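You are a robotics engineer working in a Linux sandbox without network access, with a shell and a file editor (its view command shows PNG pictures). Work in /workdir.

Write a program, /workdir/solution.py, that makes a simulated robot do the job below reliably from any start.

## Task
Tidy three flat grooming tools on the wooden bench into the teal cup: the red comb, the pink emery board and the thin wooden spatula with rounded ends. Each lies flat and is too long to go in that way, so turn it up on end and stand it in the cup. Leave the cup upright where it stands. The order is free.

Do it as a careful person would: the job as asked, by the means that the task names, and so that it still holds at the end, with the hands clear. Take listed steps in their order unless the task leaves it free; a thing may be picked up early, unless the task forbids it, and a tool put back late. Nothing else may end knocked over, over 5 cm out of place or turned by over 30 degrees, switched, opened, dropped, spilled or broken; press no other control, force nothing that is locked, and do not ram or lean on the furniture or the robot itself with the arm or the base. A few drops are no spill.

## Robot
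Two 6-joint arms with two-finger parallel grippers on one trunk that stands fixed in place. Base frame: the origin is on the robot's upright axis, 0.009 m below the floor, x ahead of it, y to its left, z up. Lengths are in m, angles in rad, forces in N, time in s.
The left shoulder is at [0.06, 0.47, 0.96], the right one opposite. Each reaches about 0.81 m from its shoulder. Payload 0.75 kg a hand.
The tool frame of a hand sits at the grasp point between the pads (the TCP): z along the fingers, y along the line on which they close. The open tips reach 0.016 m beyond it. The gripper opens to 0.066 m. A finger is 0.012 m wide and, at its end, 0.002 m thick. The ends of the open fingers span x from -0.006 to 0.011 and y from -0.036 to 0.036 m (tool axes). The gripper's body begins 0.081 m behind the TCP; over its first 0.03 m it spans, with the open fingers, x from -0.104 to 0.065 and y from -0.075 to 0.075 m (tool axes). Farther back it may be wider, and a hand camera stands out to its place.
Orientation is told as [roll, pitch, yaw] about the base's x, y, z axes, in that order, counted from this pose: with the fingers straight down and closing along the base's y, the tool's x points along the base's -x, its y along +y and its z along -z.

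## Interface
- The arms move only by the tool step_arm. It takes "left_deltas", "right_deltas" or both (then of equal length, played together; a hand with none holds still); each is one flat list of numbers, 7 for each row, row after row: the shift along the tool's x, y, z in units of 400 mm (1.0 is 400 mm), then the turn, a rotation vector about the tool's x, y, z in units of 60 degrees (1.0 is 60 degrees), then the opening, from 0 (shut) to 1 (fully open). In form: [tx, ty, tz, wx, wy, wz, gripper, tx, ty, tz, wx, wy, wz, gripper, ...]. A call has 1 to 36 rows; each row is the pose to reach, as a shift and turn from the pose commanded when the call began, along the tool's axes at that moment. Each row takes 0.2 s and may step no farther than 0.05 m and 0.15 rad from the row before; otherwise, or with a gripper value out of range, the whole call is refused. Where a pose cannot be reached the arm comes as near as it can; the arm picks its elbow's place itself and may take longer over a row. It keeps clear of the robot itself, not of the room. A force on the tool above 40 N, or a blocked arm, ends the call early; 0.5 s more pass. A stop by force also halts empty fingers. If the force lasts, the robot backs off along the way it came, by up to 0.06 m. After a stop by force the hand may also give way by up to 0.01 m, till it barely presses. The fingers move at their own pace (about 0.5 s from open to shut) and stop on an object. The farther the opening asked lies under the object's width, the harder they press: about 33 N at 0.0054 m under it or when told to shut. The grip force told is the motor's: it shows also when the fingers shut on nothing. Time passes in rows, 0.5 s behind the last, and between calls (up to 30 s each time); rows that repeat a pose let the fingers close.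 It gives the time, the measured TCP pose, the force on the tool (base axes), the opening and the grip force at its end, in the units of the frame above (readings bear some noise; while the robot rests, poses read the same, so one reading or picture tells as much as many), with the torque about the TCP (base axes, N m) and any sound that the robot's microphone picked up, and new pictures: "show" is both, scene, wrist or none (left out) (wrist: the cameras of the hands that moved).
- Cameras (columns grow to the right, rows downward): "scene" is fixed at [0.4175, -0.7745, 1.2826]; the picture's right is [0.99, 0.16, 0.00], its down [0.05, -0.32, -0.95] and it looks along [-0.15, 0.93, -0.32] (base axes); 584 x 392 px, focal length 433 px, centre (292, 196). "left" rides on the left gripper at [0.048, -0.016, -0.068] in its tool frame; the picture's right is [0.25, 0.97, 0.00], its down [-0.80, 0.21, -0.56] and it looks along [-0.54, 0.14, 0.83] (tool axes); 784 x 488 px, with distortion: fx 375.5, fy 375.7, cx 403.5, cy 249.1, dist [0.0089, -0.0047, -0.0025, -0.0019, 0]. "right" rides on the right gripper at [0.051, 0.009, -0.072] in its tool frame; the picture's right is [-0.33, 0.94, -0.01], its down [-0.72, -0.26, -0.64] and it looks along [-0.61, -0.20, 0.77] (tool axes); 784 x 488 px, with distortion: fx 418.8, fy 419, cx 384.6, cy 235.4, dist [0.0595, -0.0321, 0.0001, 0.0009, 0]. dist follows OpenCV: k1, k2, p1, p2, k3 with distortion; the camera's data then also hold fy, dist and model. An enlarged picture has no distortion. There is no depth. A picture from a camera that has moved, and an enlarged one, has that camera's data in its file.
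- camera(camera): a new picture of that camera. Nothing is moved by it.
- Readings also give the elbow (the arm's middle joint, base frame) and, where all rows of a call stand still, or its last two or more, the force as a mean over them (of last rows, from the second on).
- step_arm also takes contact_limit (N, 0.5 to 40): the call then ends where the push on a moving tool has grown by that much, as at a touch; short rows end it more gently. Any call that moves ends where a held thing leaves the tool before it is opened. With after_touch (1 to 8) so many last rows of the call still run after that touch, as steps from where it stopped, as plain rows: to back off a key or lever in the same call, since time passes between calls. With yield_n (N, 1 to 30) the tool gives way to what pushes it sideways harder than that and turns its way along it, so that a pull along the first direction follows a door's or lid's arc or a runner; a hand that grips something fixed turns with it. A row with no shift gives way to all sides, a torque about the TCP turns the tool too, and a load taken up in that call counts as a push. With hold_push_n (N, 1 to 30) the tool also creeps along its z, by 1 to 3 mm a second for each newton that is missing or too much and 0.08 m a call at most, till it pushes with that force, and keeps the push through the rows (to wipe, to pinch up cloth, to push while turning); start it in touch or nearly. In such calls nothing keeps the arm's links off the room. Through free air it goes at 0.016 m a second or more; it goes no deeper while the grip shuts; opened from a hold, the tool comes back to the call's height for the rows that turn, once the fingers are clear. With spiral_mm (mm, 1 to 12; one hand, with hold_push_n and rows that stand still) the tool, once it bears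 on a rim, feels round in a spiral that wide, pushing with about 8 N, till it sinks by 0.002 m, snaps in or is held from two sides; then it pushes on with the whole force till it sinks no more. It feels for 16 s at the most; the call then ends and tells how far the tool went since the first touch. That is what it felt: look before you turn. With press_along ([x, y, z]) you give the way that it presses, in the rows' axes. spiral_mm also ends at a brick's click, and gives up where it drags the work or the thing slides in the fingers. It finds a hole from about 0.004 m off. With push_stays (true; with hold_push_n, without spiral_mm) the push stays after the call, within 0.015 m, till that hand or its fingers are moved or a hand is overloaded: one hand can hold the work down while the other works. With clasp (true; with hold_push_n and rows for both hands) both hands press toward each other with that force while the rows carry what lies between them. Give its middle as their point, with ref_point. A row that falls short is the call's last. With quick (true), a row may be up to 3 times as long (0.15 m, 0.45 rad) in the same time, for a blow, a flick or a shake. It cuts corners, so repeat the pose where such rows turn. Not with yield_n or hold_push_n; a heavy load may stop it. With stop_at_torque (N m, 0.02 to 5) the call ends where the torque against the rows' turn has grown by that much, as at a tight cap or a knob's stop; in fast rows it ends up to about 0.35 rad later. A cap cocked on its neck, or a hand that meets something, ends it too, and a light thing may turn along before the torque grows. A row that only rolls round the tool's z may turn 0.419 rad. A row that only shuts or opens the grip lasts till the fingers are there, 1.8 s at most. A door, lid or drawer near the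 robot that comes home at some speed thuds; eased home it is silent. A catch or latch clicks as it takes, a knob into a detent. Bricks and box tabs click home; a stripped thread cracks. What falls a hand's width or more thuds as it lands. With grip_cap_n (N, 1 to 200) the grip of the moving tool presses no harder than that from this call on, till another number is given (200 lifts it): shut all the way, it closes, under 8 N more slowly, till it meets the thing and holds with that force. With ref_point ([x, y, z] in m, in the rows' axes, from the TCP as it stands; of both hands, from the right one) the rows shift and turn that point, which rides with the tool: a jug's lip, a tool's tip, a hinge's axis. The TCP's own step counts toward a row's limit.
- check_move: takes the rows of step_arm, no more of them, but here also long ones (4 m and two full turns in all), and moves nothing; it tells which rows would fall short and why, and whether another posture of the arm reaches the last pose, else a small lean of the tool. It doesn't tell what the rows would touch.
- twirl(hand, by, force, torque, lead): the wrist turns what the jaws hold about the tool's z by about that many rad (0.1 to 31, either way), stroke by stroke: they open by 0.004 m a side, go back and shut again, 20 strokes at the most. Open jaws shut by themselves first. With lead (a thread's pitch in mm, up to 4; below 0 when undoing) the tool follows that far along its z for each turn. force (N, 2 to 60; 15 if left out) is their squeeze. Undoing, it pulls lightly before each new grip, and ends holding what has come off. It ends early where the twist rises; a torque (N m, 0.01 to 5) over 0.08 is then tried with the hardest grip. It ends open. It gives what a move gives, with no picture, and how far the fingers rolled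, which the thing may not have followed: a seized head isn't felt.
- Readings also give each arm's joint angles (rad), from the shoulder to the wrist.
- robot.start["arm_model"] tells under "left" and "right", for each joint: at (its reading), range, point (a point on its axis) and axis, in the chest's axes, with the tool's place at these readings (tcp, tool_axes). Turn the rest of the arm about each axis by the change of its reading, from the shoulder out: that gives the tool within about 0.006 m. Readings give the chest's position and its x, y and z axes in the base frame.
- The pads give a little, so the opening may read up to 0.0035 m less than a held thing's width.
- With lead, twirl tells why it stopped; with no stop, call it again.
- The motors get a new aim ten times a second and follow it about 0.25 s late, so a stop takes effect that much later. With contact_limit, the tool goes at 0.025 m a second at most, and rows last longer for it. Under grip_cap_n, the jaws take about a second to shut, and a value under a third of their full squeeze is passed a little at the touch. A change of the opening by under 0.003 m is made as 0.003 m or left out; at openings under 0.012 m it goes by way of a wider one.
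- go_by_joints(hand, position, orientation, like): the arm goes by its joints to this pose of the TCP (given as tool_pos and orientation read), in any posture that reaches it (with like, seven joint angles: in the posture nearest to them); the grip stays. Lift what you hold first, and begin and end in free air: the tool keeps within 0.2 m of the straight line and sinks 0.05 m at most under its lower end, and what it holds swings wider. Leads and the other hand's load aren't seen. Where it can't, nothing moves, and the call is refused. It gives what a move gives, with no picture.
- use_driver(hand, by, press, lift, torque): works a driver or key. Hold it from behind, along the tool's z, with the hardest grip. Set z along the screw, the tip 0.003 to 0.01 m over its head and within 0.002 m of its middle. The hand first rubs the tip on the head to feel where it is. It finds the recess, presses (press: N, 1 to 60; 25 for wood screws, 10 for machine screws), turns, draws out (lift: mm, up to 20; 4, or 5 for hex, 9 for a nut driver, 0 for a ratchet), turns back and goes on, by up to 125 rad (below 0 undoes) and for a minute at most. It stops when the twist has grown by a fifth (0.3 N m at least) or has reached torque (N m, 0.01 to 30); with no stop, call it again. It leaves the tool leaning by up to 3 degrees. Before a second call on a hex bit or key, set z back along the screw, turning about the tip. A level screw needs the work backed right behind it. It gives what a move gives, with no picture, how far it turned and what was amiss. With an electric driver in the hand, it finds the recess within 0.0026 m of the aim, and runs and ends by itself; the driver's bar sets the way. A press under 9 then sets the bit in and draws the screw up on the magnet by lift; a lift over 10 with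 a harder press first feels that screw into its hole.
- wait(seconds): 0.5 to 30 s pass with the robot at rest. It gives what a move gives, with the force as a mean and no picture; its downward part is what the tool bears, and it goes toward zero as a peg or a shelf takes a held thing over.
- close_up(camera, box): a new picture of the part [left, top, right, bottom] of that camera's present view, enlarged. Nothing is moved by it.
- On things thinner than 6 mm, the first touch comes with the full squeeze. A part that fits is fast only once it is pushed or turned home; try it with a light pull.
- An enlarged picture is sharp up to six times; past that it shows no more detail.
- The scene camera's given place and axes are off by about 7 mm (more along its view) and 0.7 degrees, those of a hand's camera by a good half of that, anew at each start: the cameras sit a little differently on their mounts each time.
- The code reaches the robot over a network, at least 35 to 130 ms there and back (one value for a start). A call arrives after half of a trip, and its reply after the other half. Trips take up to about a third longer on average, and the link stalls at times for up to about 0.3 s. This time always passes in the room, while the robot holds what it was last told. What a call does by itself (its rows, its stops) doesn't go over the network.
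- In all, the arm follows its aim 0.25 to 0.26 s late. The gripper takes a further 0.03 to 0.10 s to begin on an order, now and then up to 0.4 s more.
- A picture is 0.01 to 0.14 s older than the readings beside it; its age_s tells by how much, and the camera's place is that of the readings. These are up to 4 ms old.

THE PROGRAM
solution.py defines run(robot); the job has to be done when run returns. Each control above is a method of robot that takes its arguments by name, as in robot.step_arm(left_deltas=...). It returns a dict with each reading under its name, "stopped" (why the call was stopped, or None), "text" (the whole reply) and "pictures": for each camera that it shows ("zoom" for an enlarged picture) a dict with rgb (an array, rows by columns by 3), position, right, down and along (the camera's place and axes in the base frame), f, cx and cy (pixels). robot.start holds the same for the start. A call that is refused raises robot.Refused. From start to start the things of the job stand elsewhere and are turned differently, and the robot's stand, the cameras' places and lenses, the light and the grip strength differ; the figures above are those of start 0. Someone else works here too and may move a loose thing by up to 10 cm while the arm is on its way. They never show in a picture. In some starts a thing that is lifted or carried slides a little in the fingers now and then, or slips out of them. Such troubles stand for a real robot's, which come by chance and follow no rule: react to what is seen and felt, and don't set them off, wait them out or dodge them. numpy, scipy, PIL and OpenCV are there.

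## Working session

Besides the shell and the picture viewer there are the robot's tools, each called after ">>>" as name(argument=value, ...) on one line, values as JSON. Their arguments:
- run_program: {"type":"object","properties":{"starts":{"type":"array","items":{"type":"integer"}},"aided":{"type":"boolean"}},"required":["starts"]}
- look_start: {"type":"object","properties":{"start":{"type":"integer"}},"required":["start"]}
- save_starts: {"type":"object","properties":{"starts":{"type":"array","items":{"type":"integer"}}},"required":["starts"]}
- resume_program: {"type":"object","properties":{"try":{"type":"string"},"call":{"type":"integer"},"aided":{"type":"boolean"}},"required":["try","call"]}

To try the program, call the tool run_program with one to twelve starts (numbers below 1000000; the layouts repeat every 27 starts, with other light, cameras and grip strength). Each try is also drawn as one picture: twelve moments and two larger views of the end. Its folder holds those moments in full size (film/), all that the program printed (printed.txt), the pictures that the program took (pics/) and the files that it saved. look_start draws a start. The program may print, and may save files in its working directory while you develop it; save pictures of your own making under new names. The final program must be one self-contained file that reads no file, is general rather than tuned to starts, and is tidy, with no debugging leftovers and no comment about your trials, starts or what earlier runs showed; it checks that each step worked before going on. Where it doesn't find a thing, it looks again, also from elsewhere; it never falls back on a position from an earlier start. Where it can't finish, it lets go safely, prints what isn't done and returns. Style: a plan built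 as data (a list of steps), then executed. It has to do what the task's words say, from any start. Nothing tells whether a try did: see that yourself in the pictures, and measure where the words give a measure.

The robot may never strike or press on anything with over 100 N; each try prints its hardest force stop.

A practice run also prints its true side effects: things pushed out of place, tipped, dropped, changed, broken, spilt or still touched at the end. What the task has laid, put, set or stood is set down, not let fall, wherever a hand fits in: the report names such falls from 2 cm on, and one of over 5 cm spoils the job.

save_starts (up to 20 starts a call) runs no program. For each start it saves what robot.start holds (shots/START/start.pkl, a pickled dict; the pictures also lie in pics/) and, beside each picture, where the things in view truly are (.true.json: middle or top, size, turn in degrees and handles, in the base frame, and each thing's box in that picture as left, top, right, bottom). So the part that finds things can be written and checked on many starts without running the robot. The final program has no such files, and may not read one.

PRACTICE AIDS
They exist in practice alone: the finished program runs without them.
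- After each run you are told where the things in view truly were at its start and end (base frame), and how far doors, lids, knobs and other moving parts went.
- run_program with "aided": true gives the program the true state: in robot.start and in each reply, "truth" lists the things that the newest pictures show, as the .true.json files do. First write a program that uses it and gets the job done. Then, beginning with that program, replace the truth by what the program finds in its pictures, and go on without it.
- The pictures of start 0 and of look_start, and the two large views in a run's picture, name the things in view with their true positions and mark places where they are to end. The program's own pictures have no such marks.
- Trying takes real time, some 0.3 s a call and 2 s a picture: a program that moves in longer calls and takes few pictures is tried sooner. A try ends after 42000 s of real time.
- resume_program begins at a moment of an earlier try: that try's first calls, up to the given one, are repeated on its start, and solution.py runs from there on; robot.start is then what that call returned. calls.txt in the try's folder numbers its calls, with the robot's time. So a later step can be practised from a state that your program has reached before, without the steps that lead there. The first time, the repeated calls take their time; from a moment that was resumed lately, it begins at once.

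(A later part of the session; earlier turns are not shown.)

>>> run_program(starts=[0,3,4,7,12], aided=true)

```text
start 0: the program ran to its end; ended at 246 s after 155 calls; force stops 0; side effects: none; picture: runs/008_start0/film.png
truly, at the start (base frame, m): wide comb middle [0.514, 0.154, 0.871], turned 154.0 degrees; rinse cup middle [0.384, 0.017, 0.919], turned 29.0 degrees; emery board middle [0.485, -0.176, 0.871], turned 175.0 degrees; wooden spatula middle [0.354, -0.221, 0.871], turned -88.0 degrees; vitamin tablet middle [0.595, -0.192, 0.876], turned -102.0 degrees; vitamin tablet middle [0.591, -0.228, 0.876], turned -98.0 degrees; pill dish middle [0.6, -0.21, 0.875], turned -97.0 degrees
truly, at the end (base frame, m): wide comb middle [0.393, 0.036, 0.952], turned 72.0 degrees; rinse cup middle [0.384, 0.017, 0.919], turned 29.0 degrees; emery board middle [0.485, -0.176, 0.871], turned 175.0 degrees; wooden spatula middle [0.365, 0.004, 0.947], turned -57.0 degrees; hand wash pump middle [0.568, -0.539, 1.017], slid to -0.0 (shut 0.0, open 0.013); retainer case lid middle [0.587, -0.319, 0.9], turned to -0.0 degrees (shut 0.0, open 115.0)
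truly, parts that move: hand wash pump slides from 0 (shut) to 13 (open) mm: -0 at the start, -0 to -0 on the way, -0 at the end; retainer case lid turns from 0 (shut) to 115 (open) degrees: -0 at the start, -0 to -0 on the way, -0 at the end; roller heater switch turns from 0 (shut) to 20 (open) degrees: 0 at the start, 0 to 0 on the way, 0 at the end; roller heater lid turns from 0 (shut) to 95 (open) degrees: -0 at the start, -0 to -0 on the way, -0 at the end; morning monday lid turns from 0 (shut) to 120 (open) degrees: -0 at the start, -0 to -0 on the way, -0 at the end; morning wednesday lid turns from 0 (shut) to 120 (open) degrees: -0 at the start, -0 to -0 on the way, -0 at the end; morning thursday lid turns from 0 (shut) to 120 (open) degrees: -0 at the start, -0 to -0 on the way, -0 at the end; morning tuesday lid turns from 0 (shut) to 120 (open) degrees: -0 at the start, -0 to -0 on the way, -0 at the end
approach emery board: the emery board is not to be seen
approach emery board: the emery board is not to be seen
approach emery board: the emery board is not to be seen
approach emery board: the emery board is not to be seen
approach emery board: the emery board is not to be seen
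approach emery board: the emery board is not to be seen
Not in the cup: emery board.

start 3: the program ran to its end; ended at 267 s after 176 calls; force stops 0; side effects: none; picture: runs/008_start3/film.png
truly, at the start (base frame, m): wide comb middle [0.45, 0.172, 0.872], turned -110.0 degrees; rinse cup middle [0.33, 0.015, 0.92], turned -151.0 degrees; emery board middle [0.402, -0.071, 0.872], turned 77.0 degrees; wooden spatula middle [0.368, -0.156, 0.871], turned 104.0 degrees; vitamin tablet middle [0.528, -0.143, 0.877], turned -99.0 degrees; vitamin tablet middle [0.526, -0.181, 0.877], turned -95.0 degrees; nail swatch stick middle [0.558, 0.117, 0.876], turned -94.0 degrees; pill dish middle [0.534, -0.162, 0.876], turned -94.0 degrees; retainer case lid middle [0.526, -0.271, 0.897], turned to -0.0 degrees (shut 0.0, open 115.0); vitamin tablet middle [0.553, -0.144, 0.877], turned -88.0 degrees; gel brush middle [0.544, -0.024, 0.875], turned -94.0 degrees; vitamin tablet middle [0.551, -0.183, 0.877], turned -88.0 degrees; retainer case middle [0.527, -0.271, 0.882], turned -94.0 degrees; hair roller middle [0.583, 0.271, 0.899], turned -94.0 degrees; hair roller middle [0.61, 0.224, 0.899], turned -94.0 degrees; nail swatch stick middle [0.618, 0.113, 0.876], turned -94.0 degrees
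truly, at the end (base frame, m): wide comb middle [0.338, 0.036, 0.953], turned -112.0 degrees; rinse cup middle [0.331, 0.015, 0.92], turned -151.0 degrees; emery board middle [0.307, 0.009, 0.948], turned 93.0 degrees; wooden spatula middle [0.343, -0.007, 0.948], turned -146.0 degrees; hand wash pump middle [0.521, -0.491, 1.018], slid to -0.0 (shut 0.0, open 0.013); retainer case lid middle [0.526, -0.271, 0.897], turned to -0.0 degrees (shut 0.0, open 115.0); retainer case middle [0.527, -0.271, 0.882], turned -94.0 degrees; vitamin tablet middle [0.526, -0.181, 0.877], turned -95.0 degrees; vitamin tablet middle [0.528, -0.143, 0.877], turned -99.0 degrees; pill dish middle [0.534, -0.162, 0.876], turned -94.0 degrees; vitamin tablet middle [0.551, -0.183, 0.877], turned -88.0 degrees; hair roller middle [0.583, 0.271, 0.899], turned -94.0 degrees; hand wash bottle middle [0.532, -0.492, 0.933], turned -94.0 degrees; vitamin tablet middle [0.553, -0.144, 0.877], turned -88.0 degrees; rechargeable battery middle [0.545, -0.447, 0.894], turned -94.0 degrees
truly, parts that move: retainer case lid turns from 0 (shut) to 115 (open) degrees: -0 at the start, -0 to -0 on the way, -0 at the end; morning tuesday lid turns from 0 (shut) to 120 (open) degrees: -0 at the start, -0 to -0 on the way, -0 at the end; morning monday lid turns from 0 (shut) to 120 (open) degrees: -0 at the start, -0 to -0 on the way, -0 at the end; morning wednesday lid turns from 0 (shut) to 120 (open) degrees: -0 at the start, -0 to -0 on the way, -0 at the end; hand wash pump slides from 0 (shut) to 13 (open) mm: -0 at the start, -0 to -0 on the way, -0 at the end; roller heater switch turns from 0 (shut) to 20 (open) degrees: 0 at the start, 0 to 0 on the way, 0 at the end; roller heater lid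 turns from 0 (shut) to 95 (open) degrees: -0 at the start, -0 to -0 on the way, -0 at the end; morning thursday lid turns from 0 (shut) to 120 (open) degrees: -0 at the start, -0 to -0 on the way, -0 at the end
approach spatula: the spatula is not to be seen
All three tools stand in the cup.

start 4: the program ran to its end; ended at 665 s after 405 calls; force stops 0; side effects: rinse cup was pushed out of place; picture: runs/008_start4/film.png
truly, at the start (base frame, m): wide comb middle [0.449, 0.214, 0.866], turned -5.0 degrees; rinse cup middle [0.572, -0.002, 0.914], turned 178.0 degrees; emery board middle [0.453, -0.024, 0.866], turned -9.0 degrees; wooden spatula middle [0.488, -0.235, 0.866], turned 54.0 degrees
truly, at the end (base frame, m): wide comb middle [0.638, 0.024, 0.941], turned 102.0 degrees; rinse cup middle [0.635, 0.037, 0.914], turned 103.0 degrees; emery board middle [0.463, -0.021, 0.866], turned -8.0 degrees; wooden spatula middle [0.486, -0.236, 0.866], turned 54.0 degrees
truly, parts that move: roller heater switch turns from 0 (shut) to 20 (open) degrees: 0 at the start, 0 to 0 on the way, 0 at the end; roller heater lid turns from 0 (shut) to 95 (open) degrees: -0 at the start, -0 to -0 on the way, -0 at the end; toiletries cupboard door turns from 0 (shut) to 95 (open) degrees: 0 at the start, 0 to 0 on the way, 0 at the end; morning monday lid turns from 0 (shut) to 120 (open) degrees: -0 at the start, -0 to -0 on the way, -0 at the end; morning tuesday lid turns from 0 (shut) to 120 (open) degrees: -0 at the start, -0 to -0 on the way, -0 at the end; retainer case lid turns from 0 (shut) to 115 (open) degrees: -0 at the start, -0 to -0 on the way, -0 at the end; morning wednesday lid turns from 0 (shut) to 120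 (open) degrees: -0 at the start, -0 to -0 on the way, -0 at the end; hand wash pump slides from 0 (shut) to 13 (open) mm: -0 at the start, -0 to -0 on the way, -0 at the end
pinch comb: it is not to be seen between the fingers
pinch comb: it is not to be seen between the fingers
lower emery board: its tip did not reach the cup's floor
lower emery board: its tip did not reach the cup's floor
lower emery board: a pose is out of the right arm's reach
lower emery board: its tip did not reach the cup's floor
lower emery board: a pose is out of the right arm's reach
lower emery board: a pose is out of the right arm's reach
confirm spatula: it is not to be seen in the cup
lower spatula: a pose is out of the right arm's reach
lower spatula: its tip did not reach the cup's floor
lower spatula: its tip did not reach the cup's floor
carry spatula: the hand cannot stand it in the cup
carry spatula: the hand cannot stand it in the cup
Not in the cup: emery board, spatula.

start 7: the program ran to its end; ended at 326 s after 217 calls; force stops 0; side effects: none; picture: runs/008_start7/film.png
truly, at the start (base frame, m): wide comb middle [0.411, 0.028, 0.866], turned -86.0 degrees; rinse cup middle [0.494, -0.024, 0.914], turned -171.0 degrees; emery board middle [0.356, -0.276, 0.866], turned -96.0 degrees; wooden spatula middle [0.326, -0.196, 0.866], turned -94.0 degrees; vitamin tablet middle [0.477, -0.18, 0.871], turned -74.0 degrees; vitamin tablet middle [0.491, -0.213, 0.871], turned -70.0 degrees; pill dish middle [0.491, -0.193, 0.87], turned -69.0 degrees; vitamin tablet middle [0.499, -0.171, 0.871], turned -63.0 degrees; vitamin tablet middle [0.513, -0.205, 0.871], turned -63.0 degrees; retainer case lid middle [0.537, -0.329, 0.891], turned to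 -0.0 degrees (shut 0.0, open 115.0); retainer case middle [0.538, -0.329, 0.876], turned -97.0 degrees; gel brush middle [0.575, -0.1, 0.87], turned -89.0 degrees; morning wednesday lid middle [0.625, -0.246, 0.889], turned to -0.0 degrees (shut 0.0, open 120.0); morning tuesday lid middle [0.628, -0.215, 0.889], turned to -0.0 degrees (shut 0.0, open 120.0); morning thursday lid middle [0.621, -0.278, 0.889], turned to -0.0 degrees (shut 0.0, open 120.0); morning monday lid middle [0.632, -0.183, 0.889], turned to -0.0 degrees (shut 0.0, open 120.0)
truly, at the end (base frame, m): wide comb middle [0.516, -0.02, 0.947], turned 8.0 degrees; rinse cup middle [0.495, -0.023, 0.914], turned -171.0 degrees; emery board middle [0.472, -0.014, 0.942], turned -107.0 degrees; wooden spatula middle [0.485, -0.042, 0.941], turned -15.0 degrees; vitamin tablet middle [0.477, -0.18, 0.871], turned -74.0 degrees; vitamin tablet middle [0.491, -0.213, 0.871], turned -70.0 degrees; pill dish middle [0.491, -0.193, 0.87], turned -69.0 degrees; hand wash pump middle [0.521, -0.548, 1.012], slid to -0.0 (shut 0.0, open 0.013); retainer case lid middle [0.537, -0.329, 0.891], turned to -0.0 degrees (shut 0.0, open 115.0); vitamin tablet middle [0.499, -0.171, 0.871], turned -63.0 degrees; vitamin tablet middle [0.513, -0.205, 0.871], turned -63.0 degrees; retainer case middle [0.538, -0.329, 0.876], turned -97.0 degrees
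truly, parts that move: retainer case lid turns from 0 (shut) to 115 (open) degrees: -0 at the start, -0 to -0 on the way, -0 at the end; morning wednesday lid turns from 0 (shut) to 120 (open) degrees: -0 at the start, -0 to -0 on the way, -0 at the end; morning tuesday lid turns from 0 (shut) to 120 (open) degrees: -0 at the start, -0 to -0 on the way, -0 at the end; morning thursday lid turns from 0 (shut) to 120 (open) degrees: -0 at the start, -0 to -0 on the way, -0 at the end; morning monday lid turns from 0 (shut) to 120 (open) degrees: -0 at the start, -0 to -0 on the way, -0 at the end; hand wash pump slides from 0 (shut) to 13 (open) mm: -0 at the start, -0 to -0 on the way, -0 at the end; batteries drawer slides from 0 (shut) to 320 (open) mm: 0 at the start, 0 to 0 on the way, 0 at the end; nail lamp start button slides from 0 (shut) to 3 (open) mm: -0 at the start, -0 to -0 on the way, -0 at the end
approach comb: the comb is not to be seen
approach spatula: the spatula is not to be seen
All three tools stand in the cup.

start 12: the program ran to its end; ended at 234 s after 145 calls; force stops 0; side effects: none; picture: runs/008_start12/film.png
truly, at the start (base frame, m): wide comb middle [0.513, 0.215, 0.856], turned 75.0 degrees; rinse cup middle [0.325, 0.045, 0.904], turned 66.0 degrees; emery board middle [0.488, 0.034, 0.856], turned -104.0 degrees; wooden spatula middle [0.402, -0.134, 0.856], turned 140.0 degrees; vitamin tablet middle [0.58, -0.075, 0.861], turned -92.0 degrees; vitamin tablet middle [0.582, -0.113, 0.861], turned -88.0 degrees; nail swatch stick middle [0.562, 0.181, 0.861], turned -104.0 degrees; retainer case lid middle [0.594, -0.203, 0.883], turned to -0.0 degrees (shut 0.0, open 115.0); pill dish middle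 [0.589, -0.093, 0.859], turned -87.0 degrees; vitamin tablet middle [0.605, -0.074, 0.861], turned -81.0 degrees; gel brush middle [0.581, 0.044, 0.86], turned -87.0 degrees; vitamin tablet middle [0.607, -0.112, 0.861], turned -81.0 degrees; retainer case middle [0.595, -0.203, 0.867], turned -87.0 degrees
truly, at the end (base frame, m): wide comb middle [0.307, 0.055, 0.937], turned -26.0 degrees; rinse cup middle [0.325, 0.045, 0.904], turned 66.0 degrees; emery board middle [0.488, 0.034, 0.856], turned -104.0 degrees; wooden spatula middle [0.332, 0.022, 0.932], turned 15.0 degrees; hand wash pump middle [0.615, -0.422, 1.002], slid to -0.0 (shut 0.0, open 0.013)
truly, parts that move: retainer case lid turns from 0 (shut) to 115 (open) degrees: -0 at the start, -0 to -0 on the way, -0 at the end; hand wash pump slides from 0 (shut) to 13 (open) mm: -0 at the start, -0 to -0 on the way, -0 at the end; roller heater switch turns from 0 (shut) to 20 (open) degrees: 0 at the start, 0 to 0 on the way, 0 at the end; morning monday lid turns from 0 (shut) to 120 (open) degrees: -0 at the start, -0 to -0 on the way, -0 at the end; nail lamp start button slides from 0 (shut) to 3 (open) mm: -0 at the start, -0 to -0 on the way, -0 at the end; morning thursday lid turns from 0 (shut) to 120 (open) degrees: -0 at the start, -0 to -0 on the way, -0 at the end; morning friday lid turns from 0 (shut) to 120 (open) degrees: -0 at the start, -0 to -0 on the way, -0 at the end; morning wednesday lid turns from 0 (shut) to 120 (open) degrees: -0 at the start, -0 to -0 on the way, -0 at the end
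approach emery board: the emery board is not to be seen
approach emery board: the emery board is not to be seen
approach emery board: the emery board is not to be seen
approach emery board: the emery board is not to be seen
approach emery board: the emery board is not to be seen
approach emery board: the emery board is not to be seen
Not in the cup: emery board.
```

```bash
cd /workdir && wc -l src/*.py dev/*.py && cat build.sh && cat src/a_head.py src/b_arm.py
```

```text
   159 src/a_head.py
   195 src/b_arm.py
   224 src/c_vision.py
    54 src/d_belief.py
   239 src/e_world.py
   271 src/f_plan.py
   279 src/g_job.py
    26 dev/an1.py
    81 dev/base.py
    22 dev/colstat.py
    22 dev/common.py
    84 dev/dbg.py
    47 dev/e1.py
    35 dev/e2.py
    70 dev/e3.py
    21 dev/fake.py
    19 dev/feat.py
  1421 dev/lib.py
     7 dev/lm.py
    10 dev/mont.py
    17 dev/ov.py
    48 dev/pnp.py
     9 dev/pnp0.py
    18 dev/rec.py
    21 dev/show.py
    21 dev/t1.py
     6 dev/t2.py
    11 dev/t3.py
    21 dev/t4.py
    10 dev/t5.py
    17 dev/v1.py
    43 dev/v2.py
    40 dev/v3.py
    40 dev/v4.py
    25 dev/w1.py
  3633 total
#!/bin/sh
cd /workdir; cat src/[a-g]_*.py > dev/lib.py
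if [ "$1" = final ]; then cp dev/lib.py solution.py; else cat dev/lib.py dev/dbg.py > solution.py; fi
python3 -c "import solution" && wc -l solution.py
"""Stand the comb, the emery board and the wooden spatula in the teal cup.

Each tool is pinched by its edges near one end with the fingers leaning, turned
until it hangs down, and lowered to the cup's floor while the free hand watches.
It is left leaning on a part of the rim of its own, so the middle stays free.
One Kalman filter, fed with outlines from the hand cameras, holds the places of
the things, the bench's height and the errors of the arms' readings.
"""
import itertools
from collections import Counter
from dataclasses import dataclass, replace

import cv2
import numpy as np
from scipy.spatial import cKDTree
from scipy.spatial.transform import Rotation

UP = np.array([0.0, 0.0, 1.0])
DEGREE = np.pi / 180
SIDES = {"left": 1, "right": -1}

FINGERS_DOWN = np.diag([-1.0, 1.0, -1.0])
FULL_GAP = 0.066
FINGER_CORNER = np.array([0.0085, 0.0, 0.016])

BENCH_HEIGHT, BENCH_SPREAD = 0.86, 0.015
WORK_AREA = (0.16, 0.69), (-0.50, 0.50)


@dataclass(frozen=True)
class Shape:
    """Nominal size of a thing; tint weighs log R, G, B so that it stands out from the bench by about 1."""
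    name: str
    length: float
    width: float
    height: float
    corner: float
    tint: tuple


COMB = Shape("comb", 0.160, 0.033, 0.005, 0.002, (1.6, -1.6, 0.0))
EMERY_BOARD = Shape("emery board", 0.150, 0.018, 0.005, 0.008, (4.6, -6.9, 2.3))
SPATULA = Shape("spatula", 0.150, 0.018, 0.004, 0.008, (8.0, 0.0, -8.0))
CUP = Shape("cup", 0.068, 0.068, 0.100, 0.034, (-2.0, 2.0, 0.0))
CUP_WALL, CUP_FLOOR, CUP_FOOT = 0.003, 0.004, 0.030
TOOLS = (COMB, EMERY_BOARD, SPATULA)


class Setback(Exception):
    """A step did not work out."""


# ---------------------------------------------------------------- geometry

def unit(vectors):
    vectors = np.asarray(vectors, float)
    return vectors / np.maximum(np.linalg.norm(vectors, axis=-1, keepdims=True), 1e-12)


def turn(vector):
    return cv2.Rodrigues(np.asarray(vector, float))[0]


def turn_vector(matrix):
    return Rotation.from_matrix(matrix).as_rotvec()


def heading(angle):
    return np.array([np.cos(angle), np.sin(angle), 0.0])


def bearing(vector):
    return np.arctan2(vector[1], vector[0])


def wrapped(angle):
    return (angle + np.pi) % (2 * np.pi) - np.pi


def angle_about(axis, first, second):
    return np.arctan2(axis @ np.cross(first, second), first @ second - (first @ axis) * (second @ axis))


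class Pose:
    """A rigid frame: its origin and its axes as columns."""

    def __init__(self, place=(0.0, 0.0, 0.0), axes=np.eye(3)):
        self.place, self.axes = np.asarray(place, float), np.asarray(axes, float)

    @staticmethod
    def from_vector(vector):
        return Pose(vector[:3], turn(vector[3:6]))

    def __matmul__(self, other):
        return Pose(self.apply(other.place), self.axes @ other.axes)

    def apply(self, points):
        return np.asarray(points) @ self.axes.T + self.place

    def inverse(self):
        return Pose(-self.place @ self.axes, self.axes.T)

    def shifted(self, by):
        return Pose(self.place + by, self.axes)

    def toward(self, other, share):
        return Pose(self.place + share * (other.place - self.place),
                    turn(share * turn_vector(other.axes @ self.axes.T)) @ self.axes)

    def gap_to(self, other):
        """Distance and angle between two poses."""
        cosine = (np.trace(self.axes.T @ other.axes) - 1) / 2
        return np.linalg.norm(other.place - self.place), np.arccos(np.clip(cosine, -1, 1))


def leaning(yaw, lean):
    """Hand axes with the fingers tipped from straight down toward the bearing yaw."""
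    return turn(yaw * UP) @ turn([0, -lean, 0]) @ FINGERS_DOWN


def box_points(*spans, spacing=0.02):
    lines = [np.linspace(low, high, int(abs(high - low) / spacing) + 2) for low, high in spans]
    return np.stack(np.meshgrid(*lines), axis=-1).reshape(-1, len(spans))


def finger_points(gap, side, depths=(0.0, 0.02, 0.04, 0.06, 0.08)):
    """Corners of slices through one tapering finger, so far behind its tip, in the hand's frame."""
    return np.array([(x, side * (gap / 2 + y), FINGER_CORNER[2] - depth) for depth in depths
                     for x in (-0.0011 - 0.346 * depth, FINGER_CORNER[0] + 0.205 * depth)
                     for y in (0.092 * depth, 0.0021 + 0.43 * depth)])


def hand_parts(gap):
    """The hand as convex clouds of points: fingers, their rail, camera, motor and wrist."""
    return [*(finger_points(gap, finger, np.linspace(0, 0.08, 9)) for finger in (-1, 1)),
            box_points((-0.025, 0.030), (-0.075, 0.075), (-0.105, -0.081)),
            box_points((0.035, 0.070), (-0.036, 0.036), (-0.100, -0.060)),
            box_points((-0.104, -0.040), (-0.025, 0.025), (-0.140, -0.088), spacing=0.03),
            box_points((-0.035, 0.035), (-0.040, 0.040), (-0.270, -0.120), spacing=0.045)]


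def tip_of(tool):
    """The middle of a tool's end. A thing's own frame lies under its middle, x along it."""
    return np.array([tool.length / 2, 0.0, tool.height / 2])


def blade(tool):
    """Points all over a tool's middle plane."""
    return box_points(*((-size / 2, size / 2) for size in (tool.length, tool.width)),
                      spacing=0.006) @ np.eye(2, 3) + tool.height / 2 * UP


def rim_radius(tool):
    """How far from the cup's axis a tool passes the rim when it leans there."""
    return np.sqrt((CUP.corner - CUP_WALL) ** 2 - (tool.width / 2) ** 2) - tool.height / 2


def opposite(side):
    return "left" if side == "right" else "right"

# ---------------------------------------------------------------- arms

class Kinematics:
    """Forward and inverse kinematics of one arm, elbow up and wrist bent forward."""

    def __init__(self, model, chest):
        self.at = np.array(model["at"])
        self.range = np.array(model["range"])
        self.points = np.array(model["point"]) + chest
        self.axes = unit(model["axis"])
        self.home = Pose(np.array(model["tcp"]) + chest, turn(turn_vector(np.transpose(model["tool_axes"]))))
        self.shoulder = self.points[1]

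    def link(self, joints, count):
        """How the link behind the first count joints has moved from the model's posture."""
        moved = Pose()
        for point, axis, angle in zip(self.points[:count], self.axes, joints - self.at):
            step = turn(axis * angle)
            moved = moved @ Pose(point - step @ point, step)
        return moved

    def forward(self, joints):
        return self.link(joints, 7) @ self.home

    def forearm(self, joints):
        return self.link(joints, 4).apply(np.linspace(self.points[3], self.points[5], 10))

    def inverse(self, pose):
        """Joint angles for a pose, or None beyond the arm's length."""
        elbow, wrist, fingers = self.points[3], self.points[5], self.home.axes[:, 2]
        upper, fore = elbow - self.shoulder, wrist - elbow
        whole = pose @ self.home.inverse()
        goal = whole.apply(wrist) - self.shoulder
        bend = (goal @ goal - upper @ upper - fore @ fore) / (2 * np.linalg.norm(upper) * np.linalg.norm(fore))
        if abs(bend) >= 1:
            return None
        axes, by = self.axes, np.zeros(7)
        by[0] = angle_about(axes[0], upper + fore, goal)
        by[3] = np.arccos(bend) - angle_about(axes[3], upper, fore)
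        by[1] = angle_about(axes[1], upper + turn(axes[3] * by[3]) @ fore, turn(-axes[0] * by[0]) @ goal)
        rest = (turn(axes[0] * by[0]) @ turn(axes[1] * (by[1] + by[3]))).T @ whole.axes
        by[5] = np.arccos(np.clip(unit(fore) @ rest @ fingers, -1, 1)) - angle_about(axes[5], fore, fingers)
        by[4] = angle_about(axes[4], turn(axes[5] * by[5]) @ fingers, rest @ fingers)
        rest = (turn(axes[4] * by[4]) @ turn(axes[5] * by[5])).T @ rest
        by[6] = angle_about(axes[6], self.home.axes[:, 0], rest @ self.home.axes[:, 0])
        return wrapped(self.at + by)

    def room(self, joints):
        """How far a posture is from a joint's end, a straight elbow and a straight wrist; 1 is ample."""
        to_ends = np.delete(np.minimum(joints - self.range[:, 0], self.range[:, 1] - joints), 2).min()
        return np.array([(to_ends - 0.01) / 0.3, (joints[3] - 0.2) / 0.7, (joints[5] - 0.12) / 0.5])

    def allows(self, joints):
        return joints is not None and self.room(joints).min() > 0

    def strain(self, joints):
        """0 for an easy posture, infinite for one that leaves no room for corrections."""
        room = np.zeros(1) if joints is None else self.room(joints)
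        return np.inf if room.min() < 0.25 else float(3 * (np.maximum(1 - room, 0) ** 2).sum())


class Arm:
    """One arm, driven along joint paths with its sag and friction made up for."""

    def __init__(self, robot, side):
        self.robot, self.side = robot, side
        self.kinematics = Kinematics(robot.start["arm_model"][side], robot.start["chest position"])
        self.opening = FULL_GAP
        self.read(robot.start)
        self.aim, self.aim_known = self.joints, False

    def read(self, reply):
        axes = Rotation.from_euler("xyz", reply[f"{self.side}_orientation"]).as_matrix() @ FINGERS_DOWN
        self.pose = Pose(reply[f"{self.side}_tool_pos"], axes)
        self.joints = np.array(reply[f"{self.side}_joint angles"])
        self.force = np.array(reply[f"{self.side}_force"])
        self.gap = reply[f"{self.side}_finger_gap"]

    @staticmethod
    def lag(joints):
        """Middle and half width of the band by which each joint trails its aim."""
        load = 0.019 + 0.015 * np.sin(joints[1])
        return (np.array([0, -load, 0, -0.007, 0.006 * np.sin(joints[4]), 0, 0]),
                np.array([0.0025, 0.007 + 0.5 * load, 1e-9, 0.006, 0.003, 0.004, 0.003]))

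    def anchor(self):
        """In free air, make the commanded pose known by commanding it outright."""
        if self.aim_known:
            return
        aim = self.joints + self.lag(self.joints)[0]
        pose = self.kinematics.forward(aim)
        orientation = Rotation.from_matrix(pose.axes @ FINGERS_DOWN).as_euler("xyz")
        try:
            reply = self.robot.go_by_joints(hand=self.side, position=pose.place.tolist(),
                                            orientation=orientation.tolist(), like=aim.tolist())
        except self.robot.Refused:
            return
        self.read(reply)
        self.aim, self.aim_known = aim, not reply["stopped"]

    def command(self, aims):
        """Send joint aims as rows; a call that ends early is a Setback."""
        forward, rows = self.kinematics.forward, []
        for last, aim in zip([self.aim, *aims], aims):
            distance, angle = forward(last).gap_to(forward(aim))
            rows += list(np.linspace(last, aim, int(max(distance / 0.045, angle / 0.135)) + 2)[1:])
        for part in np.array_split(rows, -(-len(rows) // 21)):
            back, deltas = forward(self.aim).inverse(), []
            for aim in part:
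                step = back @ forward(aim)
                deltas += [*step.place / 0.4, *turn_vector(step.axes) / (60 * DEGREE), self.opening / FULL_GAP]
            try:
                reply = self.robot.step_arm(**{f"{self.side}_deltas": [float(value) for value in deltas]})
            except self.robot.Refused as refusal:
                raise Setback(f"a move was refused: {refusal}") from refusal
            self.read(reply)
            self.aim = part[-1]
            if reply["stopped"]:
                self.aim, self.aim_known = self.joints, False
                raise Setback(f"the {self.side} arm stopped: {reply['stopped']}")

    def follow(self, path):
        """Go through joint postures, leading each joint by its lag in the way it moves."""
        middle, half = self.lag(self.joints)
        slack, aims = np.clip((self.aim - self.joints - middle) / half, -3, 3), []
        for last, joints in zip([self.joints, *path], path):
            step = joints - last
            beyond = np.maximum(slack * np.sign(step) - 1, 0) * np.exp(-abs(step) / 0.05)
            slack = np.where(step > 0, np.minimum(slack + step / 0.0015, 1 + beyond),
                             np.maximum(slack + step / 0.0015, -1 - beyond))
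            middle, half = self.lag(joints)
            aims.append(joints + middle + half * slack)
        self.command(aims + aims[-1:])

    def solve(self, pose):
        joints = self.kinematics.inverse(pose)
        if not self.kinematics.allows(joints):
            raise Setback(f"a pose is out of the {self.side} arm's reach")
        return joints

    def glide(self, goal, step=0.015):
        """Move the hand along a straight line."""
        distance, angle = self.pose.gap_to(goal)
        shares = np.linspace(0, 1, int(max(distance, angle * 0.2) / step) + 2)[1:]
        self.follow([self.solve(self.pose.toward(goal, share)) for share in shares])

    def settle(self, goal, step=0.015):
        """Glide to a pose and correct what is left."""
        for _ in range(3):
            distance, angle = self.pose.gap_to(goal)
            if distance < 0.002 and angle < 0.7 * DEGREE:
                break
            self.glide(goal, step)

    def swing(self, goal, load=(0.0, 0.0, 0.0)):
        """Turn the joints evenly, with the hand and a point of its load as near a straight line as can be."""
        ends = np.array([(0.0, 0.0, 0.0), load])

        def underside(pose):
            points = pose.apply(ends)
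            return np.append(points[:, :2].mean(axis=0), points[:, 2].min())

        joints = self.solve(goal)
        count = int(max(abs(joints - self.joints).max() / 0.09, self.pose.gap_to(goal)[0] / 0.025)) + 2
        even = np.linspace(self.joints, joints, count)
        poses = [self.kinematics.forward(posture) for posture in even]
        line = np.linspace(underside(poses[0]), underside(poses[-1]), count)
        for share in (1.0, 0.7, 0.4):
            path = [self.kinematics.inverse(pose.shifted(share * (point - underside(pose))))
                    for pose, point in zip(poses, line)]
            if all(map(self.kinematics.allows, path)) and abs(path - even).max() < 0.6 and \
                    min(posture[3] for posture in path) > min(*even[:, 3], 0.8) - 0.05:
                return self.follow(path[1:])
        self.follow(list(even[1:]))

    def push(self, by):
        """Shift the aim alone, whether or not the hand can follow."""
        self.command([self.aim + self.solve(self.pose.shifted(by)) - self.solve(self.pose)] * 2)

    def feel_down(self, limit):
        """Go on downward in small steps until something bears the hand; False if nothing does within limit."""
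        heights, forces = [self.pose.place[2]], [self.force[2]]
        while heights[0] - heights[-1] < limit and len(heights) < 4 + limit / 0.002:
            self.push(-0.002 * UP)
            heights.append(self.pose.place[2])
            forces.append(self.force[2])
            if len(heights) > 2 and (heights[-3] - heights[-1] < 0.001 or
                                     heights[-2] - heights[-1] < 0.0006 and forces[-1] - forces[-3] > 4):
                return True
        return False

    def grip(self, opening):
        self.opening = min(opening, FULL_GAP)
        self.command([self.aim] * 5)
```

```bash
cd /workdir && cat src/g_job.py dev/dbg.py
```

```text
# ---------------------------------------------------------------- the job

class Job:
    """The steps. Each checks its own outcome and raises a Setback if it did not work."""

    def __init__(self, robot):
        self.world = World(robot)
        self.grasp = self.stand = self.spot = None
        self.failed_grasps, self.failed_stands = [], []
        for side in SIDES:
            self.world.look(side, robot.start["pictures"][side])

    @property
    def arm(self):
        return self.world.arms[self.grasp.side]

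    def swing(self, side, hand, load=(0.0, 0.0, 0.0)):
        arm, goal = self.world.arms[side], self.world.reading(side, hand)
        if max(arm.pose.gap_to(goal)) > 0.02:
            arm.anchor()
            arm.swing(goal, load)

    def glide(self, hand, step=0.015):
        self.arm.glide(self.world.reading(self.arm.side, hand), step)

    def settle(self, hand, step=0.015):
        self.arm.settle(self.world.reading(self.arm.side, hand), step)

    def hand_on_tool(self, tool):
        return self.world.pose(tool).inverse() @ self.world.hand(self.arm.side)

    def standing_hand(self, tool, height):
        return self.stand.tool(tool, self.world.pose(CUP).place, height) @ self.hand_on_tool(tool)

    def tip(self, tool):
        """Where the held tool's tip is, from the middle of the cup's foot."""
        return self.world.pose(tool).apply(tip_of(tool) * self.world.scale(tool)) - self.world.pose(CUP).place

    def require(self, *shapes):
        for shape in shapes:
            if self.world.place(shape) is None:
                raise Setback(f"the {shape.name} is not to be seen")

    def check_grip(self, tool):
        if abs(self.arm.gap + 0.001 - tool.width) > 0.004:
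            raise Setback("it is not between the fingers")

    def find(self, *shapes):
        """Look from one place after another until these things are known."""
        for side, hand in lookouts(self.world):
            if all(map(self.world.place, shapes)):
                break
            self.swing(opposite(side), rest_pose(opposite(side)))
            self.swing(side, hand)
            self.world.look(side)
        self.require(*shapes)

    def inspect(self, tool, sides):
        """See how the tool sits in the fingers now, for it may slide."""
        self.check_grip(tool)
        for slide in (spread([3, 0.2, 1], [1, 3, 0.3]), spread([10, 1, 3], [8, 20, 2])):
            self.world.belief.loosen(tool, slide)
            if any([tool in self.world.look(side) for side in sides]):
                return
        raise Setback("it is not to be seen in the fingers")

    def clear_hands(self, _=None):
        for side, arm in self.world.arms.items():
            arm.opening = FULL_GAP
            self.swing(side, rest_pose(side))
        for side in SIDES:
            self.world.look(side)

    def locate(self, tool):
        self.find(CUP, tool)

    def choose(self, tool):
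        """Choose a grasp by an end. A tool that is hemmed in gets extra steps, to lay it elsewhere first."""
        world = self.world
        grasp, cost = choose_grasp(world, tool, end_grasps(world, tool, (12, 19, 27, 35)), self.failed_grasps)
        if cost > 2:
            anywhere = itertools.product(SIDES, (1, -1), (5 * DEGREE, 18 * DEGREE, 33 * DEGREE),
                                         (END_INSET, 0.05, 0.075, 0.1, 0.125))
            shift, shift_cost = choose_grasp(world, tool, [Grasp(*values) for values in anywhere], self.failed_grasps)
            if shift_cost < cost - 1:
                self.grasp, self.spot = shift, choose_spot(world, tool, shift)
                if self.spot:
                    return SHIFT
        if grasp is None:
            world.lose(tool)
            raise Setback("neither hand can take it from where it lies")
        self.grasp, self.spot = grasp, world.pose(tool)

    def approach(self, tool):
        """Bring the open fingers down astride the tool, looking again on the way."""
        grasp = self.grasp
        planned = grasp_path(self.world, tool, grasp, self.world.pose(tool))
        self.swing(opposite(grasp.side), rest_pose(opposite(grasp.side)))
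        self.swing(grasp.side, planned[-1])
        self.arm.opening = tool.width + FINGER_ROOM
        for station in (2, 1, 0):
            if tool not in self.world.look(grasp.side):
                self.world.lose(tool)
            self.require(tool, CUP)
            path = grasp_path(self.world, tool, grasp, self.world.pose(tool))
            distance, angle = planned[0].gap_to(path[0])
            if distance > 0.03 or angle > 0.3 or cup_clearance(self.world, tool, path) < 0.004:
                raise Setback("things have moved")
            if station:
                self.settle(path[station], 0.012 * station)
        self.glide(path[0].shifted(0.008 * UP), 0.003)

    def pinch(self, tool):
        """Touch the bench, make sure that the tool lies between the fingers, and shut them."""
        world, side = self.world, self.arm.side
        touched = self.arm.feel_down(0.014)
        self.failed_grasps.append(world.hand(side))
        if tool not in world.look(side):
            raise Setback("it is not to be seen between the fingers")
        lying = self.grasp.facing(world.pose(tool))
        along, across, above = (lying.inverse() @ world.hand(side)).apply(FINGER_CORNER)
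        if abs(along + tool.length / 2 - self.grasp.inset) > 0.01 or abs(across) > 0.008 or above > 0.006:
            raise Setback("the fingers came down beside the place")
        if touched:
            world.note_touch(side)
        self.arm.grip(0.0)
        self.check_grip(tool)
        self.failed_grasps.pop()
        lean = angle_about(world.hand(side).axes[:, 1], world.hand(side).axes[:, 2], -UP)
        world.assume(tool, Whereabouts(side, Pose(FINGER_CORNER, leaning(0, lean).T), along),
                     spread([2, 1, 1.5], [4, 2, 1.5]))

    def lift(self, tool):
        self.arm.glide(self.arm.pose.shifted(0.03 * UP), 0.008)
        self.inspect(tool, [self.arm.side])
        self.rise(tool)

    def rise(self, tool=None):
        """Go up until the hand and its load clear what stands in the cup."""
        hand = self.world.hand(self.arm.side)
        load = self.hand_on_tool(tool).inverse().apply(tip_of(tool)) if tool else FINGER_CORNER
        self.glide(raised(self.world, self.arm.side, hand, load), 0.02)

    def carry(self, tool):
        """Turn the tool up on end above the cup, and bring the other hand to watch."""
        world, side = self.world, self.arm.side
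        watcher = opposite(side)
        self.check_grip(tool)
        self.require(CUP)
        self.stand = choose_stand(world, tool, side, self.hand_on_tool(tool), self.failed_stands)
        hands = [self.standing_hand(tool, height) for height in STAND_HEIGHTS]
        self.swing(watcher, rest_pose(watcher))
        self.swing(side, hands[0], self.hand_on_tool(tool).inverse().apply(tip_of(tool)))
        self.check_grip(tool)
        for hand in watch_poses(world, watcher, hands)[:5:2]:
            self.swing(watcher, hand)
            world.belief.loosen(tool, spread([4, 0.5, 1], [2, 5, 1]))
            if CUP in world.look(watcher):
                return
        raise Setback("the cup is not to be seen")

    def lower(self, tool):
        """Steer the tip into the cup and feel for the floor."""
        self.failed_stands.append(self.stand)
        for height in (TRAVEL_HEIGHT, 0.115, 0.085, 0.02):
            self.inspect(tool, [self.arm.side, opposite(self.arm.side)] if height > 0.1 else [opposite(self.arm.side)])
            self.require(CUP)
            self.settle(self.standing_hand(tool, self.tip(tool)[2]))
            self.glide(self.standing_hand(tool, height), 0.008)
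        self.arm.feel_down(0.026)
        self.inspect(tool, [opposite(self.arm.side)])
        self.require(CUP)
        tip = self.tip(tool)
        if np.hypot(*tip[:2]) > CUP.corner or tip[2] > CUP_FLOOR + 0.012:
            raise Setback("its tip did not reach the cup's floor")
        self.failed_stands.pop()

    def release(self, tool):
        standing = self.world.bench().inverse() @ self.world.pose(tool) @ Pose([tool.length / 2, 0, 0])
        self.world.assume(tool, Whereabouts(IN_CUP, standing, tool.length / 2), spread(3, [8, 3, 3]))
        self.withdraw()

    def withdraw(self):
        """Open a little, and back away the way the fingers point."""
        self.arm.grip(self.arm.gap + 0.013)
        self.arm.glide(self.arm.pose.shifted(-0.035 * self.arm.pose.axes[:, 2] + 0.015 * UP), 0.01)
        self.rise()
        self.arm.opening = FULL_GAP

    def confirm(self, tool):
        """See the tool stand in the cup."""
        world, side = self.world, self.arm.side
        seen = tool in world.look(opposite(side))
        self.require(CUP)
        for hand in watch_poses(world, side, [world.hand(opposite(side))])[:1]:
            self.swing(side, hand)
            seen |= tool in world.look(side)
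        if not seen:
            world.lose(tool)
        if world.place(tool) != IN_CUP:
            raise Setback("it is not to be seen in the cup")

    def holding(self):
        return self.grasp is not None and self.arm.opening == 0 and self.arm.gap > 0.002

    def lay_down(self, tool):
        """Lay the held tool flat on the chosen spot."""
        side = self.arm.side
        path = grasp_path(self.world, tool, self.grasp, self.spot)
        if self.world.hand(side).gap_to(path[0])[0] > 0.04:
            self.swing(opposite(side), rest_pose(opposite(side)))
            self.swing(side, path[-1], self.grasp.hand_on(tool).inverse().apply(tip_of(tool)))
        self.settle(path[1])
        self.glide(path[0].shifted(0.008 * UP), 0.003)
        self.arm.feel_down(0.016)
        self.arm.grip(tool.width + FINGER_ROOM)
        self.world.assume(tool, Whereabouts(ON_BENCH, self.world.bench().inverse() @ self.spot), LYING_DOUBT)
        self.glide(path[1])
        self.world.look(side)
        self.rise()

    def recover(self, tool, go_on):
        """Get the working hand into free air after a setback; tells whether it still holds the tool."""
        if self.grasp is None:
            return False
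        if self.holding():
            if self.world.place(tool) not in SIDES:
                self.arm.grip(self.arm.gap + FINGER_ROOM)
            else:
                self.rise(tool)
                if go_on and abs(self.arm.gap - tool.width) < 0.005:
                    return True
                self.lay_down(tool)
        elif self.world.place(tool) in SIDES:
            self.world.lose(tool)
        self.rise()
        self.arm.opening = FULL_GAP
        return False


@dataclass(frozen=True)
class Step:
    action: str
    tool: Shape = None


FETCH = ("locate", "choose", "approach", "pinch", "lift")
SHIFT = ("approach", "pinch", "lift", "lay_down", "locate", "choose")
STAND = ("carry", "lower", "release", "confirm")
PLAN = [Step("clear_hands"), *(Step(action, tool) for tool in TOOLS for action in FETCH + STAND)]
TRIES = 6


def execute(job, plan):
    """Work through the steps. After a setback, that tool's steps are planned anew."""
    queue, setbacks = list(plan), Counter()
    while queue:
        step = queue.pop(0)
        try:
            if job.world.place(step.tool) != IN_CUP or step.action == "confirm":
                queue[:0] = [Step(action, step.tool) for action in getattr(job, step.action)(step.tool) or ()]
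        except Setback as setback:
            print(f"{step.action} {step.tool.name if step.tool else ''}: {setback}")
            setbacks[step.tool] += 1
            again = setbacks[step.tool] < TRIES
            queue = [later for later in queue if later.tool is not step.tool]
            if job.recover(step.tool, again and setbacks[step.tool] % 3 != 0):
                queue = [Step(action, step.tool) for action in STAND] + queue
            elif again:
                queue = [earlier for earlier in plan if earlier.tool is step.tool] + queue


def run(robot):
    job = Job(robot)
    execute(job, PLAN + [Step("clear_hands")])
    missing = [tool.name for tool in TOOLS if job.world.place(tool) != IN_CUP]
    print(f"Not in the cup: {', '.join(missing)}." if missing else "All three tools stand in the cup.")


# ================= development wrapper
import pickle, traceback, time as _time
np.set_printoptions(precision=1, suppress=True, linewidth=200)
TRUE = {'comb': 'wide comb', 'emery board': 'emery board', 'spatula': 'wooden spatula', 'cup': 'rinse cup'}
class Rec:
    def __init__(self, robot):
        self._r = robot; self.start = robot.start; self.Refused = robot.Refused
        self.log = [('start', {}, dict(robot.start))]; self.t = 0
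        self.truth = {t['name']: t for t in robot.start.get('truth', [])}; self.fresh = set(self.truth)
    def __getattr__(self, name):
        f = getattr(self._r, name)
        def g(**kw):
            r = f(**kw); self.log.append((name, kw, dict(r))); self.t = r.get('time_s', self.t)
            if r['pictures']:
                new = {t['name']: t for t in r.get('truth', [])}; self.truth.update(new); self.fresh = set(new)
            odd = [l for l in r['text'].split('\n') if not l.startswith(('time_s', 'left', 'right', 'chest')) and not r['pictures']]
            if odd or r['stopped']: _P('!!', name, r['stopped'], odd)
            return r
        return g
_S = {}
def _P(*a): print(len(_S['r'].log) - 1, *a, file=_S['out'], flush=True)
def _wrap(cls, name, after=None, before=None):
    f = getattr(cls, name)
    def g(self, *a, **k):
        if before: before(self, *a)
        r = f(self, *a, **k)
        if after: after(self, r, *a)
        return r
    setattr(cls, name, g)
def _match(w, r, view, shape):
    f = r[0]
    if f is None or f.count == 0: return
    p = w.camera(view.side).inverse() @ w.pose(shape) @ Pose(axes=np.eye(3) * w.scale(shape))
    _S['fits'].setdefault((len(_S['r'].log) - 1, view.side), []).append((view.project(p.apply(varied(f.points, f.change)[0])), f.visible, f.agreeing, _S['mode'], shape.name, f.support))
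    if (_S['mode'] == 't' and f.count >= 25 and (shape is _S.get('tool') or f.support < 0.8 or f.surprise > 3)) or (_S['mode'] == 's' and f.support > 0.7 and f.count > 44 and f.surprise < 5 and (shape is CUP or sum(e > .4 for e in f.end_supports(shape)) > (w.place(shape) == ON_BENCH))):
        _S['notes'].append('%s%s%s n%d s%.2f u%.1f%s' % ('?' * (_S['mode'] == 's'), shape.name[:2], {ON_BENCH: '', IN_CUP: '*'}.get(w.place(shape), '^'), f.count, f.support, f.surprise, '' if shape is CUP or min(f.end_supports(shape), default=1) > .8 else np.round(f.end_supports(shape), 1)))
def _look(w, seen, side, pic=None):
    T = _S['r'].truth; e = ''
    if CUP in w.things and 'rinse cup' in T:
        for s in TOOLS:
            if s in w.things and TRUE[s.name] in _S['r'].fresh and w.place(s) != ON_BENCH and s is _S.get('tool'):
                t = T[TRUE[s.name]]
                d = w.pose(s).apply([0, 0, s.height / 2]) - w.pose(CUP).apply([0, 0, .05]) - (np.array(t['centre']) - T['rinse cup']['centre'])
                e += ' E%s%s t%.0f/%.0f' % (s.name[:2], d * 1000, np.degrees(np.arcsin(abs(w.pose(s).axes[2, 0]))), t.get('tilt', -1))
    _P('  look', side[0], [s.name[:2] for s in seen], ' | '.join(_S['notes']), e); _S['notes'] = []
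_wrap(World, 'match', _match); _wrap(World, 'look', _look)
_wrap(World, 'track', before=lambda *a: _S.update(mode='t')); _wrap(World, 'search', before=lambda *a: _S.update(mode='s'))
_print = print
def print(*a, **k):
    _print(*a, **k)
    if not k: _P('### PRINT', *a)
_wrap(World, 'lose', lambda w, r, s: _P('  lose', s.name))
def _feel(a, r, limit):
    L = [x[2] for x in _S['r'].log[_S['i0']:] if a.side + '_force' in x[2]]
    _P('  feel', r, np.diff([_S['z0']] + [x[a.side + '_tool_pos'][2] for x in L]) * 1000, 'Fz', np.array([x[a.side + '_force'][2] for x in L]))
_wrap(Arm, 'feel_down', _feel, lambda a, l: _S.update(i0=len(_S['r'].log), z0=a.pose.place[2]))
_wrap(World, 'note_touch', before=lambda w, s: _P('  touch at', (w.hand(s).apply(FINGER_CORNER) - w.bench().place)[2] * 1000, 'bench', w.bench().place[2]))
def _grip(a, opening):
    j = _S['job']; t = _S['tool']
    if opening == 0: _P('  at', (j.grasp.facing(j.world.pose(t)).inverse() @ j.world.hand(a.side)).apply(FINGER_CORNER) * 1000, 'rot', turn_vector((j.grasp.facing(j.world.pose(t)) @ j.grasp.hand_on(t)).axes.T @ j.world.hand(a.side).axes) / DEGREE, 'q', a.joints)
_wrap(Arm, 'grip', lambda a, r, o: _P('  gap', a.gap), _grip)
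def _step(name):
    def before(j, tool=None): _S.update(job=j, tool=tool); _P(name.upper(), tool and tool.name, 't', _S['r'].t)
    def after(j, r, tool=None):
        if name == 'choose': _P('  grasp', r, j.spot.place * 100 if r else '', j.grasp.side, 'lean', round(j.grasp.lean / DEGREE), 'inset', j.grasp.inset, 'cost %.2f' % grasp_cost(j.world, tool, j.grasp, j.world.pose(tool)), 'at', j.world.pose(tool).place * 100)
        if name == 'carry': _P('  stand az %.0f way %d stretch %.0f aside %.3f' % (j.stand.azimuth / DEGREE, j.stand.way, j.stand.stretch / DEGREE, j.stand.aside), 'q', j.arm.joints, 'watch yaw %.0f' % (bearing(j.world.hand(opposite(j.arm.side)).axes[:, 2]) / DEGREE))
    _wrap(Job, name, after, before)
for _n in FETCH + STAND + ('clear_hands', 'lay_down'): _step(_n)
_wrap(Job, 'inspect', lambda j, r, t, s: _P('   in hand', j.world.belief[t] / spread(1, 1), 'tip', j.tip(t) * 1000 if CUP in j.world.things else '', 'F', j.arm.force))
_run = run
def run(robot):
    robot = Rec(robot); _S.update(r=robot, out=open('dbg.txt', 'w'), fits={}, notes=[])
    t0 = _time.process_time()
    try: _run(robot)
    except BaseException: _P(traceback.format_exc()); raise
    finally:
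        _P('END t', robot.t, 'cpu', _time.process_time() - t0, 'pics', sum(len(x[2]['pictures']) for x in robot.log))
        if type(robot._r).__name__ != 'Replay':
            for _, _, r in robot.log:
                r['pictures'] = {k: {**p, 'rgb': None} for k, p in r['pictures'].items()}
            pickle.dump(robot.log, open('log.pkl', 'wb'))
        pickle.dump(_S['fits'], open('fits.pkl', 'wb'))
```

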